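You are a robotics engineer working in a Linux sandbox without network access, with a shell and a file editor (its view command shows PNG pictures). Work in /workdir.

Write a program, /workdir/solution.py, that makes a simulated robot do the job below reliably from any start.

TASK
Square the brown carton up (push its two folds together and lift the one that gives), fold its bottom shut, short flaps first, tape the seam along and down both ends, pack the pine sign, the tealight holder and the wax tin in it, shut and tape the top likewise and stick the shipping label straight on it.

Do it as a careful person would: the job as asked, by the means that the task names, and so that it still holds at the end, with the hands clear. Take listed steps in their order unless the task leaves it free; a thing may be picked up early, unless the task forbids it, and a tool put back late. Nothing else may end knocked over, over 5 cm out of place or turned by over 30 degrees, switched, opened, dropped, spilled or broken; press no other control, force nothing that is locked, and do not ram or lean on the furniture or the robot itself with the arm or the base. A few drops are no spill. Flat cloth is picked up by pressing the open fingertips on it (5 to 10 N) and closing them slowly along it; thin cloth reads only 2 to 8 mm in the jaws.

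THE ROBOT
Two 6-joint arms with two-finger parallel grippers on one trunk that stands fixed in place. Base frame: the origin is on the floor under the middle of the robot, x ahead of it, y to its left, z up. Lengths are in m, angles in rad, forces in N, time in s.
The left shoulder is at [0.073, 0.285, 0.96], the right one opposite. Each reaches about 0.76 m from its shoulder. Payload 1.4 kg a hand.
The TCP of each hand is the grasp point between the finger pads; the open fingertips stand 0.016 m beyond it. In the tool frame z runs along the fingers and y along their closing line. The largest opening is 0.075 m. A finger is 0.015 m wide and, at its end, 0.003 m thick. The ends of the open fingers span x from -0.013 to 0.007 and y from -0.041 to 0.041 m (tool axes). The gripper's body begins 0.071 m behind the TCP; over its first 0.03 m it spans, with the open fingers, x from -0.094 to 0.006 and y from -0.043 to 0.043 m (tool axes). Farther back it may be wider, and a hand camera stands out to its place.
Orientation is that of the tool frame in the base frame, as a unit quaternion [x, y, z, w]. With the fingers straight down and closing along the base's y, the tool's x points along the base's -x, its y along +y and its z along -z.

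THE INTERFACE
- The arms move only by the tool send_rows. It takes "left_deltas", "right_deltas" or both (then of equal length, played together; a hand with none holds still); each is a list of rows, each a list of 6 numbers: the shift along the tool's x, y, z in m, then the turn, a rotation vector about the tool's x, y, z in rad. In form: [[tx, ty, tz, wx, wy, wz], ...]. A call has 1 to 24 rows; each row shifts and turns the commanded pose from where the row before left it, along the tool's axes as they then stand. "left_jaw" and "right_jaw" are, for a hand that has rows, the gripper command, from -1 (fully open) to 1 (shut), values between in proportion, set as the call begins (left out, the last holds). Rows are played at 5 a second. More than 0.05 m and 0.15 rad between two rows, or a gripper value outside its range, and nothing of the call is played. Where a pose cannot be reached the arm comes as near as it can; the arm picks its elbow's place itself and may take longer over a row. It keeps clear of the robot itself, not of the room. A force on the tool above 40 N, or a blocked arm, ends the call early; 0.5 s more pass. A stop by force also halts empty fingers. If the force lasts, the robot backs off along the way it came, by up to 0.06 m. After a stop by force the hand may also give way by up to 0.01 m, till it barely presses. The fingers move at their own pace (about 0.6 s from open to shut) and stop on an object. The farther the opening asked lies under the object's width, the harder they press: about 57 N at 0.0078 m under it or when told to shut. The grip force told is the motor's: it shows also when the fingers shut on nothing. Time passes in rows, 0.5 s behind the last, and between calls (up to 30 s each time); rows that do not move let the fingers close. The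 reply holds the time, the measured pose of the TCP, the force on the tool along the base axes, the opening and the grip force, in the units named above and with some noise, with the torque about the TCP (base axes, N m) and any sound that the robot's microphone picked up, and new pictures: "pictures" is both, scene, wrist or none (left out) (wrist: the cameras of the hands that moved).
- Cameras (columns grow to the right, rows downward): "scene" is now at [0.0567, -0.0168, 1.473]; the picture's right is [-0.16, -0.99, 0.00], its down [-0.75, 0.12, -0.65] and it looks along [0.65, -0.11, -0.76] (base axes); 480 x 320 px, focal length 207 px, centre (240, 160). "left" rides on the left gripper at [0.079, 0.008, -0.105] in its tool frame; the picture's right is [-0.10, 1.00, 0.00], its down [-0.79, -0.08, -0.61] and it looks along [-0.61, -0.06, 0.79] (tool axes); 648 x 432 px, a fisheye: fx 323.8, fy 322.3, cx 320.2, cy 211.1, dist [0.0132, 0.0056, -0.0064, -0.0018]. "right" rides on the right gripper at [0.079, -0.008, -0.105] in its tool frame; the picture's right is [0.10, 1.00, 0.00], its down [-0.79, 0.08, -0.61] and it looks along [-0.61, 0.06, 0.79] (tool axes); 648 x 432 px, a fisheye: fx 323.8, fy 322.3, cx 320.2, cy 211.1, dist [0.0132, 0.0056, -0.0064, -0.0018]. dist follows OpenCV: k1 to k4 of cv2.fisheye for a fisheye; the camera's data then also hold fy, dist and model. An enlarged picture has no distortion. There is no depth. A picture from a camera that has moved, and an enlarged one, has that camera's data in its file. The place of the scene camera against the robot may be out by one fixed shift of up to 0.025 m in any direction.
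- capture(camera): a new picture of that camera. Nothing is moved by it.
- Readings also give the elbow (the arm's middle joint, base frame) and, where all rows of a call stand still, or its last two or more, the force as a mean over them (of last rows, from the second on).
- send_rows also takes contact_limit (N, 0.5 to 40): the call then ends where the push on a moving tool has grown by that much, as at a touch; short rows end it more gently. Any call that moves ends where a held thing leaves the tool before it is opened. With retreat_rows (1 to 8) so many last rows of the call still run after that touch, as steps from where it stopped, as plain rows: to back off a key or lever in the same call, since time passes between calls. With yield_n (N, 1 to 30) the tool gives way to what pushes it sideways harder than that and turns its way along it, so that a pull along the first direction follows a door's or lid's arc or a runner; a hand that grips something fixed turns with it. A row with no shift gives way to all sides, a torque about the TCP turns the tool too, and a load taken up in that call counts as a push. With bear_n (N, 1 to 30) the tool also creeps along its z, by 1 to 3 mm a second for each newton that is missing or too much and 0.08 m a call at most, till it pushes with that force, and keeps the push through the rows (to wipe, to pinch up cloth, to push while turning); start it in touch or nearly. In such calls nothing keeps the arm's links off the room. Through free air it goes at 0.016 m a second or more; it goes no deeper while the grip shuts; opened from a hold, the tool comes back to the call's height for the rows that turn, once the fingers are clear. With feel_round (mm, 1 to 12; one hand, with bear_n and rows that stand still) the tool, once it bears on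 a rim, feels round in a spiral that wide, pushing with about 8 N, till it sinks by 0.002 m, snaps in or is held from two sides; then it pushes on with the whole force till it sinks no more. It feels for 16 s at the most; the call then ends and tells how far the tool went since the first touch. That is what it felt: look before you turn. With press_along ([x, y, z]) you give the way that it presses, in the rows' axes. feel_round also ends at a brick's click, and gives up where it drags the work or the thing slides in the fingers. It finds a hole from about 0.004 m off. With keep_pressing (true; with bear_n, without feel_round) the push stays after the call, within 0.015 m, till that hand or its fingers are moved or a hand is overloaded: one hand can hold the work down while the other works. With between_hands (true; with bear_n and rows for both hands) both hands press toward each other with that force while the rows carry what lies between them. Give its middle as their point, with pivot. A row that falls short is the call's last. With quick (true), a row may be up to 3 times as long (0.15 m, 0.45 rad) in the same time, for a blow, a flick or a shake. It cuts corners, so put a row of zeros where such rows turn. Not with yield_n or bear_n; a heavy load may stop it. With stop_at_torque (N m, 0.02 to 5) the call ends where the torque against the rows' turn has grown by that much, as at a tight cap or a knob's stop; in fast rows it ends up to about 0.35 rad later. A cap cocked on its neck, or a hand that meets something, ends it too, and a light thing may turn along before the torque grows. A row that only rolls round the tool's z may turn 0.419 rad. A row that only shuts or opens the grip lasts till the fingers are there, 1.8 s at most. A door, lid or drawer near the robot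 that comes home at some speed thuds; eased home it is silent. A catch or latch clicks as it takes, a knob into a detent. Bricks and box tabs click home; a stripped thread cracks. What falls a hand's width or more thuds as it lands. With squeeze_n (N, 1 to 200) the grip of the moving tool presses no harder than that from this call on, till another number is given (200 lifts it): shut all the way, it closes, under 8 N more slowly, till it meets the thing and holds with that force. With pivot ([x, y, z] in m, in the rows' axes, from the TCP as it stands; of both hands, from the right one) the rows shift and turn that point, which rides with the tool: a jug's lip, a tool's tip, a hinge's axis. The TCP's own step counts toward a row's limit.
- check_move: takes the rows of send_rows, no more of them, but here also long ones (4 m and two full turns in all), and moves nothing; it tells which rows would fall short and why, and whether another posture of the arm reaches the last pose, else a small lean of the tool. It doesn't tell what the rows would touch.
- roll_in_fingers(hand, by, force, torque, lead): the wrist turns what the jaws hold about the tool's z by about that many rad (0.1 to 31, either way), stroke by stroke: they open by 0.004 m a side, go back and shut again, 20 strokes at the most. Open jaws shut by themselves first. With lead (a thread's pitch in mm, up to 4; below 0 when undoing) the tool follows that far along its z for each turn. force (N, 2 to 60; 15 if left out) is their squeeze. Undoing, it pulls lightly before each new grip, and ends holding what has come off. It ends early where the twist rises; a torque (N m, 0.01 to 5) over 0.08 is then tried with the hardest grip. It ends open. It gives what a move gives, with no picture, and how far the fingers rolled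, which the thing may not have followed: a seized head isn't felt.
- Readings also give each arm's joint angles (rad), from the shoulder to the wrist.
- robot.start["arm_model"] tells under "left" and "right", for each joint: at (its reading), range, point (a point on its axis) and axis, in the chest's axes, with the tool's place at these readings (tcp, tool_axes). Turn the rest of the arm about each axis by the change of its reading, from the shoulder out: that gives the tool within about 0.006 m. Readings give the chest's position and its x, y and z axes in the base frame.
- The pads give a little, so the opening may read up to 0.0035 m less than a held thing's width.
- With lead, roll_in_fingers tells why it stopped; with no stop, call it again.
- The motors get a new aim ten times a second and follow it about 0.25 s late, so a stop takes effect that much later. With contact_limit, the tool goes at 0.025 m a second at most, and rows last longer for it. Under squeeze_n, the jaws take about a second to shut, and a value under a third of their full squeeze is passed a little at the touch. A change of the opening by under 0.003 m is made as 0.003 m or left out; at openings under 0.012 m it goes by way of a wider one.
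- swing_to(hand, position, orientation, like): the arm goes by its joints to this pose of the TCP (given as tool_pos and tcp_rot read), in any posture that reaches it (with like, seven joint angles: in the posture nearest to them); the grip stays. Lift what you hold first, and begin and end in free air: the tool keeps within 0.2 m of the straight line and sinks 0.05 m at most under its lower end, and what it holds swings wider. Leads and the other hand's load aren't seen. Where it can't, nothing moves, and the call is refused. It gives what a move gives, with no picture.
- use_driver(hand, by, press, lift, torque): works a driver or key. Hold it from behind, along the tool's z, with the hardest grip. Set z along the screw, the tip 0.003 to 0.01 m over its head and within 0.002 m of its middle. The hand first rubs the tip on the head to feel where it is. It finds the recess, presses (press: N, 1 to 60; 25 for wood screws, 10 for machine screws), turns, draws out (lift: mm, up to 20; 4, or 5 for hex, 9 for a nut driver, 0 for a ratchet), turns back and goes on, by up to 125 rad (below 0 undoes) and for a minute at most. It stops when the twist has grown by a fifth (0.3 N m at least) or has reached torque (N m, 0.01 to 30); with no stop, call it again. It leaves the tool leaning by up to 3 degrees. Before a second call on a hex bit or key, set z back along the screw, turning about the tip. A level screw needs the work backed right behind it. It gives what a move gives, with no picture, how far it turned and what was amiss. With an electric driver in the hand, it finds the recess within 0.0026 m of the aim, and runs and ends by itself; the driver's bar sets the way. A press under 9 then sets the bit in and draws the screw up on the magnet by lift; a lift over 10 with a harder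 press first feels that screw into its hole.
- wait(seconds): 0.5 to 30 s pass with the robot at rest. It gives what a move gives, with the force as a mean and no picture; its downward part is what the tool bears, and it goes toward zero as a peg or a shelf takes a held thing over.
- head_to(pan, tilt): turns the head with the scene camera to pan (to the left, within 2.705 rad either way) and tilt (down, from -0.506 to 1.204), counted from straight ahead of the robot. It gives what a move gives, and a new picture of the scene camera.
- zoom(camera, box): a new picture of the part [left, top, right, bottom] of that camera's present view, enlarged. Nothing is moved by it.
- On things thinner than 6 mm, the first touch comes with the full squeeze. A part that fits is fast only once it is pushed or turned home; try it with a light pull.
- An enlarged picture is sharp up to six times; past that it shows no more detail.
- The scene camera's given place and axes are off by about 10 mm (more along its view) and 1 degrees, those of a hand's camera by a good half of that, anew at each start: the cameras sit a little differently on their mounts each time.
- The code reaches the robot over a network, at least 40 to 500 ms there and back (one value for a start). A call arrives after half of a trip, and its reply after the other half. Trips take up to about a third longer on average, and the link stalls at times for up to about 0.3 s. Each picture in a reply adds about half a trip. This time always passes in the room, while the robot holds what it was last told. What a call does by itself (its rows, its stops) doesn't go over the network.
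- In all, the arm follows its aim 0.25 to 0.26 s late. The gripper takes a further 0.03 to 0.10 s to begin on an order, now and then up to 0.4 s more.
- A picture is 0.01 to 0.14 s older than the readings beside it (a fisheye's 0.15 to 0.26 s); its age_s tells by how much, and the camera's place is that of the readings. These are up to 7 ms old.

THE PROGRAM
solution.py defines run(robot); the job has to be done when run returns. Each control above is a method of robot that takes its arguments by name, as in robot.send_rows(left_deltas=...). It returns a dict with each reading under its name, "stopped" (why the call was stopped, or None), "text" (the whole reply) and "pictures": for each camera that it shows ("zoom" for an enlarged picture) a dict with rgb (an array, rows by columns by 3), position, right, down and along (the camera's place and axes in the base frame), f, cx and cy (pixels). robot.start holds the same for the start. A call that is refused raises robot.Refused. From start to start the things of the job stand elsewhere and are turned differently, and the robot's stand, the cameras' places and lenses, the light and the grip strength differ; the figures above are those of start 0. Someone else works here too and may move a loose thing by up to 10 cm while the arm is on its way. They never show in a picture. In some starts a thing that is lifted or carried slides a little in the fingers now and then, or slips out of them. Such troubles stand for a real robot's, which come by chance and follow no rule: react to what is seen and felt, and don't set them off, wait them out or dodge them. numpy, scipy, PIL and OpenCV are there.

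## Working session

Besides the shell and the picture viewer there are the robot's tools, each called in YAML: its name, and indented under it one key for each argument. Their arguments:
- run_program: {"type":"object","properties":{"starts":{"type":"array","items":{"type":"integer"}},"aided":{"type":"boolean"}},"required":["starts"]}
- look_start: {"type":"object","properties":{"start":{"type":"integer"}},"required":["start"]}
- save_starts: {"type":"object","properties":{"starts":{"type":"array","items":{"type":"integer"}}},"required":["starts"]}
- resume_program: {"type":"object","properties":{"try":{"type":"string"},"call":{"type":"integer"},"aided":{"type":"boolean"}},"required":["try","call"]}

Start 0 reads:
time: 0.0
left_tool_pos: [0.271, -0.0148, 0.9728]
left_tcp_rot: [0.009, 1.0, -0.014, -0.001]
left_force: [-1.2, 0.6, -0.7]
left_ft_torque: [-0.03, 0.02, 0.0]
left_finger_gap: 0.075
left_grasp_force: 0.1
left_joint angles: [0.883, 0.511, 0.0, 1.208, 1.4, 1.55, 0.866]
left_elbow: [0.155, 0.1852, 1.1901]
right_tool_pos: [0.1912, -0.5304, 0.9679]
right_tcp_rot: [0.007, 1.0, -0.001, -0.011]
right_force: [1.1, -0.1, 0.8]
right_ft_torque: [0.01, 0.0, -0.02]
right_finger_gap: 0.075
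right_grasp_force: 0.2
right_joint angles: [-0.911, 0.082, 0.0, 1.792, 1.279, 1.59, -0.899]
right_elbow: [0.085, -0.333, 1.2231]
chest position: [0.0001, -0.0001, 0.96]
chest axes: [[1.0, 0.0, 0.0], [0.0, 1.0, 0.0], [0.0, 0.0, 1.0]]
head pan, tilt: [-0.162, 0.857]
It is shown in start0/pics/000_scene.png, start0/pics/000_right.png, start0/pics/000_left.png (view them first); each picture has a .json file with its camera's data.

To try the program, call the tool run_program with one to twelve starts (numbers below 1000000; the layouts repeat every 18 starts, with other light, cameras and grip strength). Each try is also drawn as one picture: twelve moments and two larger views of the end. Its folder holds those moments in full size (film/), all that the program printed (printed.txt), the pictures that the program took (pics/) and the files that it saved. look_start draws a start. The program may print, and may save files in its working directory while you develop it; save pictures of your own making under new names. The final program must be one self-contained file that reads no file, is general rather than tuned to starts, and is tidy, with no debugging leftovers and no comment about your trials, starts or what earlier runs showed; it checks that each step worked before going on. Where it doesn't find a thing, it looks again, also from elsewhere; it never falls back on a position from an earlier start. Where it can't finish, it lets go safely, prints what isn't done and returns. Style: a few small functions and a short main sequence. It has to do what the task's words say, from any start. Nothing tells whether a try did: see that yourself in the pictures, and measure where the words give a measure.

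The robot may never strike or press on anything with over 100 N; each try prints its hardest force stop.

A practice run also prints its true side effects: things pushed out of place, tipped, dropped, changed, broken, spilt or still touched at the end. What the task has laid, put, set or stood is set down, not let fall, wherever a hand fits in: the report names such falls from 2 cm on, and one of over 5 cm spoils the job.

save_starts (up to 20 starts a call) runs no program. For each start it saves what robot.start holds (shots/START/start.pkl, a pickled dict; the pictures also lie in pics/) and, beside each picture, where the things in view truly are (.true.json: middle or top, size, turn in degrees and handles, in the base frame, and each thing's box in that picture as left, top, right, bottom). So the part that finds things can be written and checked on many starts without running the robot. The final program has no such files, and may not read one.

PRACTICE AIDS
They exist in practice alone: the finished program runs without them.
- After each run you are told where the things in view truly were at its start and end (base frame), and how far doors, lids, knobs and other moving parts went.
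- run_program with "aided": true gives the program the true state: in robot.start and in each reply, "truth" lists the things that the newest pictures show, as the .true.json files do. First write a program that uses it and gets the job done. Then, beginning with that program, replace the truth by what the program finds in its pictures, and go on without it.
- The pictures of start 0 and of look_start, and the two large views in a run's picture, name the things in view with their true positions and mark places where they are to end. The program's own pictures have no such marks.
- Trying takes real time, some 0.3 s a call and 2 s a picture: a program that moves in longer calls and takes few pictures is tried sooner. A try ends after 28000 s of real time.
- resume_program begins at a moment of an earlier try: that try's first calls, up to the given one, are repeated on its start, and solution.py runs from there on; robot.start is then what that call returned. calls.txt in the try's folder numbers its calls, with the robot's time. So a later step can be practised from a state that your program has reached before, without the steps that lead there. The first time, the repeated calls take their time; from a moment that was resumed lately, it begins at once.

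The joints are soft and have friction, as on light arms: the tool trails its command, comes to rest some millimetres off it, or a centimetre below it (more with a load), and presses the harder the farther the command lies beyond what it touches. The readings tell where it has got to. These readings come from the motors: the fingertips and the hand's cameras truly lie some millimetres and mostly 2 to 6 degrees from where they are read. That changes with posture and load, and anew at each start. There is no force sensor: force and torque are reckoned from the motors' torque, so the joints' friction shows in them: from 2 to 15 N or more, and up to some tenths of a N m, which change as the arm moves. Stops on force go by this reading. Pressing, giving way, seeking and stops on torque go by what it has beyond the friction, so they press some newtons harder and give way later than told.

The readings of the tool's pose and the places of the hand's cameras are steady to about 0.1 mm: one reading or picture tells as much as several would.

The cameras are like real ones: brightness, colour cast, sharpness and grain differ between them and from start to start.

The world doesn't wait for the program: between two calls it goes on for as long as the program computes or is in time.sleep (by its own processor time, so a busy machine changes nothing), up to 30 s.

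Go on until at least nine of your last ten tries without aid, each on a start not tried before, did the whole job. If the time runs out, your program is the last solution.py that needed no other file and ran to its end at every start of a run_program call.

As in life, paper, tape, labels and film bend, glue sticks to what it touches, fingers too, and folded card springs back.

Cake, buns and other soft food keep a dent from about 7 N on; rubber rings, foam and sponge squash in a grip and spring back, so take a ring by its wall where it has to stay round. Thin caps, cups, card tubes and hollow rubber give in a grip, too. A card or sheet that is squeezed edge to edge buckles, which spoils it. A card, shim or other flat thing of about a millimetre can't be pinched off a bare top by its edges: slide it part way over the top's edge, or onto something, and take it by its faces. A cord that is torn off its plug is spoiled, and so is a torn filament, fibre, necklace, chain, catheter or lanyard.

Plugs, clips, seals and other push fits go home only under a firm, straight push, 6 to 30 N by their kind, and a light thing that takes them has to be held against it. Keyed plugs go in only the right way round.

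```bash
cd /workdir; ls -laR . | head -50; nproc; free -g; python3 -c "import numpy, scipy, cv2, PIL; print(numpy.__version__, scipy.__version__, cv2.__version__, PIL.__version__)"; python3 --version
```

```text
.:
total 16
drwxr-xr-x  4 agent agent 4096 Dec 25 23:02 .
drwxr-xr-x 22 root  root  4096 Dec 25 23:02 ..
drwxr-xr-x  2 agent agent 4096 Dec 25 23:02 pics
drwxr-xr-x  3 agent agent 4096 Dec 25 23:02 start0

./pics:
total 8
drwxr-xr-x 2 agent agent 4096 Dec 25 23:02 .
drwxr-xr-x 4 agent agent 4096 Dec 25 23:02 ..

./start0:
total 12
drwxr-xr-x 3 agent agent 4096 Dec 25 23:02 .
drwxr-xr-x 4 agent agent 4096 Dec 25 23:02 ..
drwxr-xr-x 2 agent agent 4096 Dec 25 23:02 pics

./start0/pics:
total 876
drwxr-xr-x 2 agent agent   4096 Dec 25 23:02 .
drwxr-xr-x 3 agent agent   4096 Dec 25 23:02 ..
-rw-r--r-- 1 agent agent    275 Jan  1  1970 000_left.json
-rw-r--r-- 1 agent agent 345080 Jan  1  1970 000_left.png
-rw-r--r-- 1 agent agent    276 Jan  1  1970 000_right.json
-rw-r--r-- 1 agent agent 310989 Jan  1  1970 000_right.png
-rw-r--r-- 1 agent agent    199 Jan  1  1970 000_scene.json
-rw-r--r-- 1 agent agent 216707 Jan  1  1970 000_scene.png
2
               total        used        free      shared  buff/cache   available
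Mem:               3           0           3           0           0           3
Swap:              0           0           0
2.3.5 1.16.1 4.12.0 12.3.0
Python 3.13.15
```

View /workdir/start0/pics/000_scene.png

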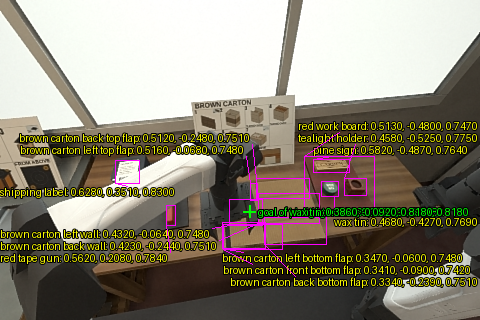

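View /workdir/start0/pics/000_right.png

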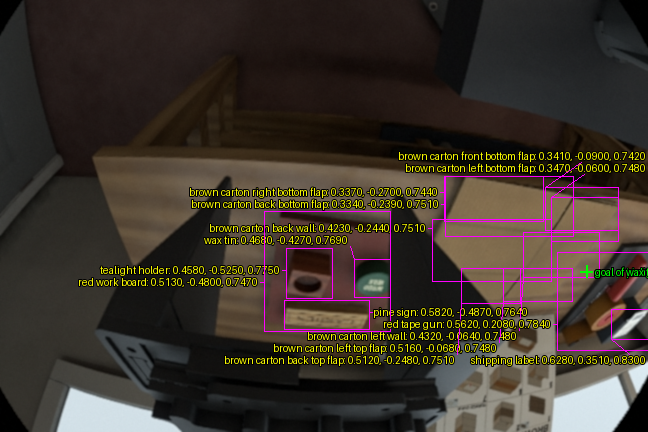

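View /workdir/start0/pics/000_left.png

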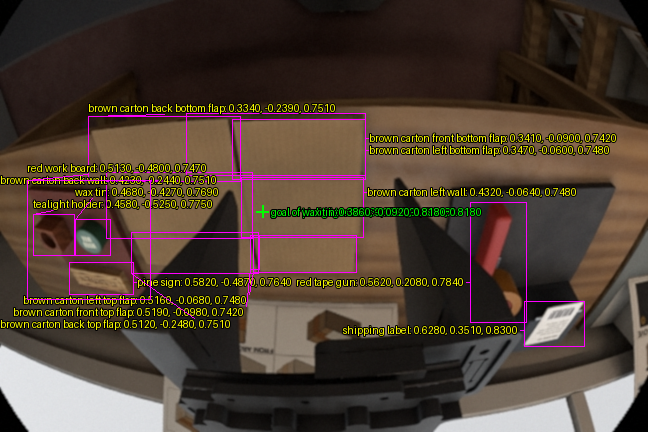

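save_starts:
  starts: [0,1,2,3,4,5,6,7,8,9,10,11,12,13,14,15,16,17]

```text
shots/0: start.pkl, pics/000_scene.true.json, pics/000_right.true.json, pics/000_left.true.json
shots/1: start.pkl, pics/000_scene.true.json, pics/000_right.true.json, pics/000_left.true.json
shots/2: start.pkl, pics/000_scene.true.json, pics/000_right.true.json, pics/000_left.true.json
shots/3: start.pkl, pics/000_scene.true.json, pics/000_right.true.json, pics/000_left.true.json
shots/4: start.pkl, pics/000_scene.true.json, pics/000_right.true.json, pics/000_left.true.json
shots/5: start.pkl, pics/000_scene.true.json, pics/000_right.true.json, pics/000_left.true.json
shots/6: start.pkl, pics/000_scene.true.json, pics/000_right.true.json, pics/000_left.true.json
shots/7: start.pkl, pics/000_scene.true.json, pics/000_right.true.json, pics/000_left.true.json
shots/8: start.pkl, pics/000_scene.true.json, pics/000_right.true.json, pics/000_left.true.json
shots/9: start.pkl, pics/000_scene.true.json, pics/000_right.true.json, pics/000_left.true.json
shots/10: start.pkl, pics/000_scene.true.json, pics/000_right.true.json, pics/000_left.true.json
shots/11: start.pkl, pics/000_scene.true.json, pics/000_right.true.json, pics/000_left.true.json
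shots/12: start.pkl, pics/000_scene.true.json, pics/000_right.true.json, pics/000_left.true.json
shots/13: start.pkl, pics/000_scene.true.json, pics/000_right.true.json, pics/000_left.true.json
shots/14: start.pkl, pics/000_scene.true.json, pics/000_right.true.json, pics/000_left.true.json
shots/15: start.pkl, pics/000_scene.true.json, pics/000_right.true.json, pics/000_left.true.json
shots/16: start.pkl, pics/000_scene.true.json, pics/000_right.true.json, pics/000_left.true.json
shots/17: start.pkl, pics/000_scene.true.json, pics/000_right.true.json, pics/000_left.true.json
```

```bash
cd /workdir; cat start0/pics/*.json; ls -R . | head -60
```

```text
{"position": [0.192, -0.0018, 1.0774], "right": [0.1151, 0.9929, -0.0286], "down": [0.7867, -0.0736, 0.613], "along": [0.6065, -0.093, -0.7896], "f": 323.8, "cx": 320.2, "cy": 211.1, "fy": 322.3, "dist": [0.0132, 0.0056, -0.0064, -0.0018], "model": "fisheye", "age_s": 0.192}{"position": [0.1151, -0.5368, 1.0744], "right": [-0.0847, 0.9964, 0.0007], "down": [0.8013, 0.0677, 0.5944], "along": [0.5922, 0.0509, -0.8041], "f": 323.8, "cx": 320.2, "cy": 211.1, "fy": 322.3, "dist": [0.0132, 0.0056, -0.0064, -0.0018], "model": "fisheye", "age_s": 0.167}{"position": [0.0567, -0.0168, 1.473], "right": [-0.1611, -0.9869, 0.0], "down": [-0.7463, 0.1218, -0.6544], "along": [0.6458, -0.1054, -0.7562], "f": 206.7, "cx": 240.0, "cy": 160.0, "age_s": 0.044}.:
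pics
shots
start0

./pics:

./shots:
0
1
10
11
12
13
14
15
16
17
2
3
4
5
6
7
8
9

./shots/0:
pics
start.pkl

./shots/0/pics:
000_left.json
000_left.png
000_left.true.json
000_right.json
000_right.png
000_right.true.json
000_scene.json
000_scene.png
000_scene.true.json

./shots/1:
pics
start.pkl

./shots/1/pics:
000_left.json
000_left.png
000_left.true.json
000_right.json
000_right.png
000_right.true.json
000_scene.json
000_scene.png
000_scene.true.json

./shots/10:
pics
start.pkl
```

```bash
cd /workdir; python3 -c "
import json,pickle
d=json.load(open('shots/0/pics/000_scene.true.json'))
print(json.dumps(d)[:8000])
s=pickle.load(open('shots/0/start.pkl','rb'))
for k,v in s.items():
    if k=='pictures':
        for c,p in v.items(): print(c,{a:(b if a!='rgb' else b.shape) for a,b in p.items()})
    else: print(k,':',v)
"
```

```text
{"time_s": 0.0, "things": [{"name": "pine sign", "centre": [0.582, -0.487, 0.764], "size": [0.14, 0.05, 0.019], "yaw": -94.0, "tilt": 0, "foot_top_z": [0.755, 0.774], "box": [313, 159, 349, 172]}, {"name": "brown carton inside", "top": [0.386, -0.092, 0.818], "size": [0.198, 0.138], "yaw": -93.0}, {"name": "tealight holder", "centre": [0.458, -0.525, 0.775], "size": [0.052, 0.052, 0.04], "yaw": -100.0, "tilt": 0, "foot_top_z": [0.755, 0.795], "box": [344, 178, 366, 195]}, {"name": "wax tin", "centre": [0.468, -0.427, 0.769], "size": [0.056, 0.056, 0.028], "yaw": -96.0, "tilt": 0, "foot_top_z": [0.755, 0.783], "box": [321, 181, 338, 196]}, {"name": "shipping label", "centre": [0.628, 0.351, 0.83], "size": [0.076, 0.114, 0.0], "yaw": -87.0, "tilt": 0, "foot_top_z": [0.829, 0.831], "box": [115, 160, 139, 183]}, {"name": "brown carton left bottom flap", "centre": [0.347, -0.06, 0.748], "handles": [[0.316, -0.082, 0.749]], "moves": "turns", "axis":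 [-0.05, -1.0, 0.03], "pivot": [0.385, -0.062, 0.748], "now": 0.0, "shut_open": [90.0, 0.0], "box": [222, 222, 265, 248]}, {"name": "brown carton front bottom flap", "centre": [0.341, -0.09, 0.742], "handles": [[0.313, -0.054, 0.742]], "moves": "turns", "axis": [0.05, 1.0, 0.0], "pivot": [0.38, -0.091, 0.742], "now": 0.0, "shut_open": [90.0, 0.0], "box": [223, 224, 282, 249]}, {"name": "brown carton left wall", "centre": [0.432, -0.064, 0.748], "moves": "turns", "axis": [-1.0, 0.05, 0.0], "pivot": [0.428, -0.139, 0.749], "now": 2.0, "shut_open": [90.0, 0.0], "box": [229, 199, 262, 225]}, {"name": "brown carton back bottom flap", "centre": [0.334, -0.239, 0.751], "handles": [[0.303, -0.272, 0.751]], "moves": "turns", "axis": [-0.05, -1.0, 0.0], "pivot": [0.372, -0.241, 0.751], "now": 0.0, "shut_open": [90.0, 0.0], "box": [264, 217, 326, 244]}, {"name": "brown carton left top flap", "centre": [0.516, -0.068, 0.748], "handles": [[0.546, -0.069, 0.748]], "moves": "turns", "axis": [0.05, 1.0, -0.03], "pivot": [0.478, -0.066, 0.748], "now": 0.0, "shut_open": [90.0, 0.0], "box": [250, 183, 257, 200]}, {"name": "brown carton right bottom flap", "centre": [0.337, -0.27, 0.744], "handles": [[0.308, -0.244, 0.744]], "moves": "turns", "axis": [0.05, 1.0, -0.03], "pivot": [0.375, -0.271, 0.744], "now": -0.0, "shut_open": [90.0, 0.0]}, {"name": "brown carton front top flap", "centre": [0.519, -0.098, 0.742], "handles": [[0.549, -0.1, 0.742]], "moves": "turns", "axis": [-0.05, -1.0, 0.0], "pivot": [0.481, -0.096, 0.742], "now": 0.0, "shut_open": [90.0, 0.0]}, {"name": "brown carton back wall", "centre": [0.423, -0.244, 0.751], "moves": "turns", "axis": [-1.0, 0.05, 0.0], "pivot": [0.418, -0.349, 0.749], "now": 178.0, "shut_open": [90.0, 0.0], "box": [258, 193, 319, 223]}, {"name": "red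 work board", "centre": [0.513, -0.48, 0.747], "size": [0.2, 0.26, 0.015], "yaw": -96.0, "tilt": 0, "foot_top_z": [0.74, 0.755], "box": [304, 156, 374, 211]}, {"name": "brown carton back top flap", "centre": [0.512, -0.248, 0.751], "handles": [[0.541, -0.249, 0.751]], "moves": "turns", "axis": [0.05, 1.0, 0.0], "pivot": [0.473, -0.246, 0.751], "now": 0.0, "shut_open": [90.0, 0.0], "box": [256, 178, 309, 198]}, {"name": "red tape gun", "centre": [0.562, 0.208, 0.784], "size": [0.307, 0.125, 0.058], "yaw": 3.0, "tilt": 0, "foot_top_z": [0.755, 0.813], "handles": [[0.47, 0.187, 0.784]], "box": [166, 205, 175, 225]}]}
stopped : None
text : time: 0.0
left_tool_pos: [0.271, -0.0148, 0.9728]
left_tcp_rot: [0.009, 1.0, -0.014, -0.001]
left_force: [-1.2, 0.6, -0.7]
left_ft_torque: [-0.03, 0.02, 0.0]
left_finger_gap: 0.075
left_grasp_force: 0.1
left_joint angles: [0.883, 0.511, 0.0, 1.208, 1.4, 1.55, 0.866]
left_elbow: [0.155, 0.1852, 1.1901]
right_tool_pos: [0.1912, -0.5304, 0.9679]
right_tcp_rot: [0.007, 1.0, -0.001, -0.011]
right_force: [1.1, -0.1, 0.8]
right_ft_torque: [0.01, 0.0, -0.02]
right_finger_gap: 0.075
right_grasp_force: 0.2
right_joint angles: [-0.911, 0.082, 0.0, 1.792, 1.279, 1.59, -0.899]
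right_elbow: [0.085, -0.333, 1.2231]
chest position: [0.0001, -0.0001, 0.96]
chest axes: [[1.0, 0.0, 0.0], [0.0, 1.0, 0.0], [0.0, 0.0, 1.0]]
head pan, tilt: [-0.162, 0.857]
time : 0.0
left_tool_pos : [0.271, -0.0148, 0.9728]
left_tcp_rot : [0.009, 1.0, -0.014, -0.001]
left_force : [-1.2, 0.6, -0.7]
left_ft_torque : [-0.03, 0.02, 0.0]
left_finger_gap : 0.075
left_grasp_force : 0.1
left_joint angles : [0.883, 0.511, 0.0, 1.208, 1.4, 1.55, 0.866]
left_elbow : [0.155, 0.1852, 1.1901]
right_tool_pos : [0.1912, -0.5304, 0.9679]
right_tcp_rot : [0.007, 1.0, -0.001, -0.011]
right_force : [1.1, -0.1, 0.8]
right_ft_torque : [0.01, 0.0, -0.02]
right_finger_gap : 0.075
right_grasp_force : 0.2
right_joint angles : [-0.911, 0.082, 0.0, 1.792, 1.279, 1.59, -0.899]
right_elbow : [0.085, -0.333, 1.2231]
chest position : [0.0001, -0.0001, 0.96]
chest axes : [[1.0, 0.0, 0.0], [0.0, 1.0, 0.0], [0.0, 0.0, 1.0]]
head pan, tilt : [-0.162, 0.857]
scene {'position': array([ 0.0567, -0.0168,  1.473 ]), 'right': array([-0.1611, -0.9869,  0.    ]), 'down': array([-0.7463,  0.1218, -0.6544]), 'along': array([ 0.6458, -0.1054, -0.7562]), 'f': 206.7, 'cx': 240.0, 'cy': 160.0, 'age_s': 0.044, 'rgb': (320, 480, 3)}
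right {'position': array([ 0.1151, -0.5368,  1.0744]), 'right': array([-8.470e-02,  9.964e-01,  7.000e-04]), 'down': array([0.8013, 0.0677, 0.5944]), 'along': array([ 0.5922,  0.0509, -0.8041]), 'f': 323.8, 'cx': 320.2, 'cy': 211.1, 'fy': 322.3, 'dist': array([ 0.0132,  0.0056, -0.0064, -0.0018]), 'model': 'fisheye', 'age_s': 0.167, 'rgb': (432, 648, 3)}
left {'position': array([ 0.192 , -0.0018,  1.0774]), 'right': array([ 0.1151,  0.9929, -0.0286]), 'down': array([ 0.7867, -0.0736,  0.613 ]), 'along': array([ 0.6065, -0.093 , -0.7896]), 'f': 323.8, 'cx': 320.2, 'cy': 211.1, 'fy': 322.3, 'dist': array([ 0.0132,  0.0056, -0.0064, -0.0018]), 'model': 'fisheye', 'age_s': 0.192, 'rgb': (432, 648, 3)}
arm_model : {'left': {'at': [0.88314, 0.51208, 0.0, 1.20864, 1.40045, 1.55073, 0.86551], 'range': [[-2.58309, 3.01942], [-1.53589, 2.05949], [0.0, 0.0], [0.03491, 3.05433], [-1.53589, 1.53589], [0.03491, 3.10669], [-2.05949, 2.05949]], 'point': [[0.06, 0.3, -0.0409], [0.0727, 0.2845, 0.0], [0.0727, 0.2845, 0.0], [0.1548, 0.1846, 0.2301], [0.3142, -0.0095, 0.2529], [0.3403, -0.0412, 0.1797], [0.3151, -0.0117, 0.1436]], 'axis': [[0.0, 0.0, -1.0], [0.7727, 0.6347, 0.0], [0.0, 0.0, 0.0], [0.7727, 0.6347, 0.0], [0.7727, 0.6347, 0.0], [0.6346, -0.7726, 0.0205], [0.0025, 0.0286, 0.9996]], 'slides': [False, False, False, False, False, False, False], 'tcp': [0.2708, -0.0147, 0.0128], 'tool_axes': [[-0.9998, 0.0179, 0.002], [0.0179, 0.9994, -0.0286], [-0.0025, -0.0286, -0.9996]]}, 'right': {'at': [-0.91193, 0.08116, 0.0, 1.79315, 1.28002, 1.58947, -0.8985], 'range': [[-2.58309, 3.01942], [-1.53589, 2.05949], [0.0, 0.0], [0.03491, 3.05433], [-1.53589, 1.53589], [0.03491, 3.10669], [-2.05949, 2.05949]], 'point': [[0.06, -0.3, -0.0409], [0.0723, -0.3158, 0.0], [0.0723, -0.3158, 0.0], [0.0854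, -0.3327, 0.2631], [0.2395, -0.5318, 0.2471], [0.2631, -0.5623, 0.1726], [0.2381, -0.5311, 0.1379]], 'axis': [[0.0, 0.0, 1.0], [0.7906, 0.6123, 0.0], [0.0, 0.0, 0.0], [0.7906, 0.6123, 0.0], [0.7906, 0.6123, 0.0], [-0.6122, 0.7906, 0.0129], [-0.0226, -0.0012, -0.9997]], 'slides': [False, False, False, False, False, False, False], 'tcp': [0.1912, -0.5306, 0.0079], 'tool_axes': [[-0.9997, 0.0133, 0.0226], [0.0132, 0.9999, -0.0015], [-0.0226, -0.0012, -0.9997]]}}
```

```bash
cd /workdir; python3 -c "
from PIL import Image
W=Image.new('RGB',(480*4,320*5))
for i in range(18):
    W.paste(Image.open(f'shots/{i}/pics/000_scene.png'),((i%4)*480,(i//4)*320))
W.save('pics/all_scene.png')
"
```

```text
(no output)
```

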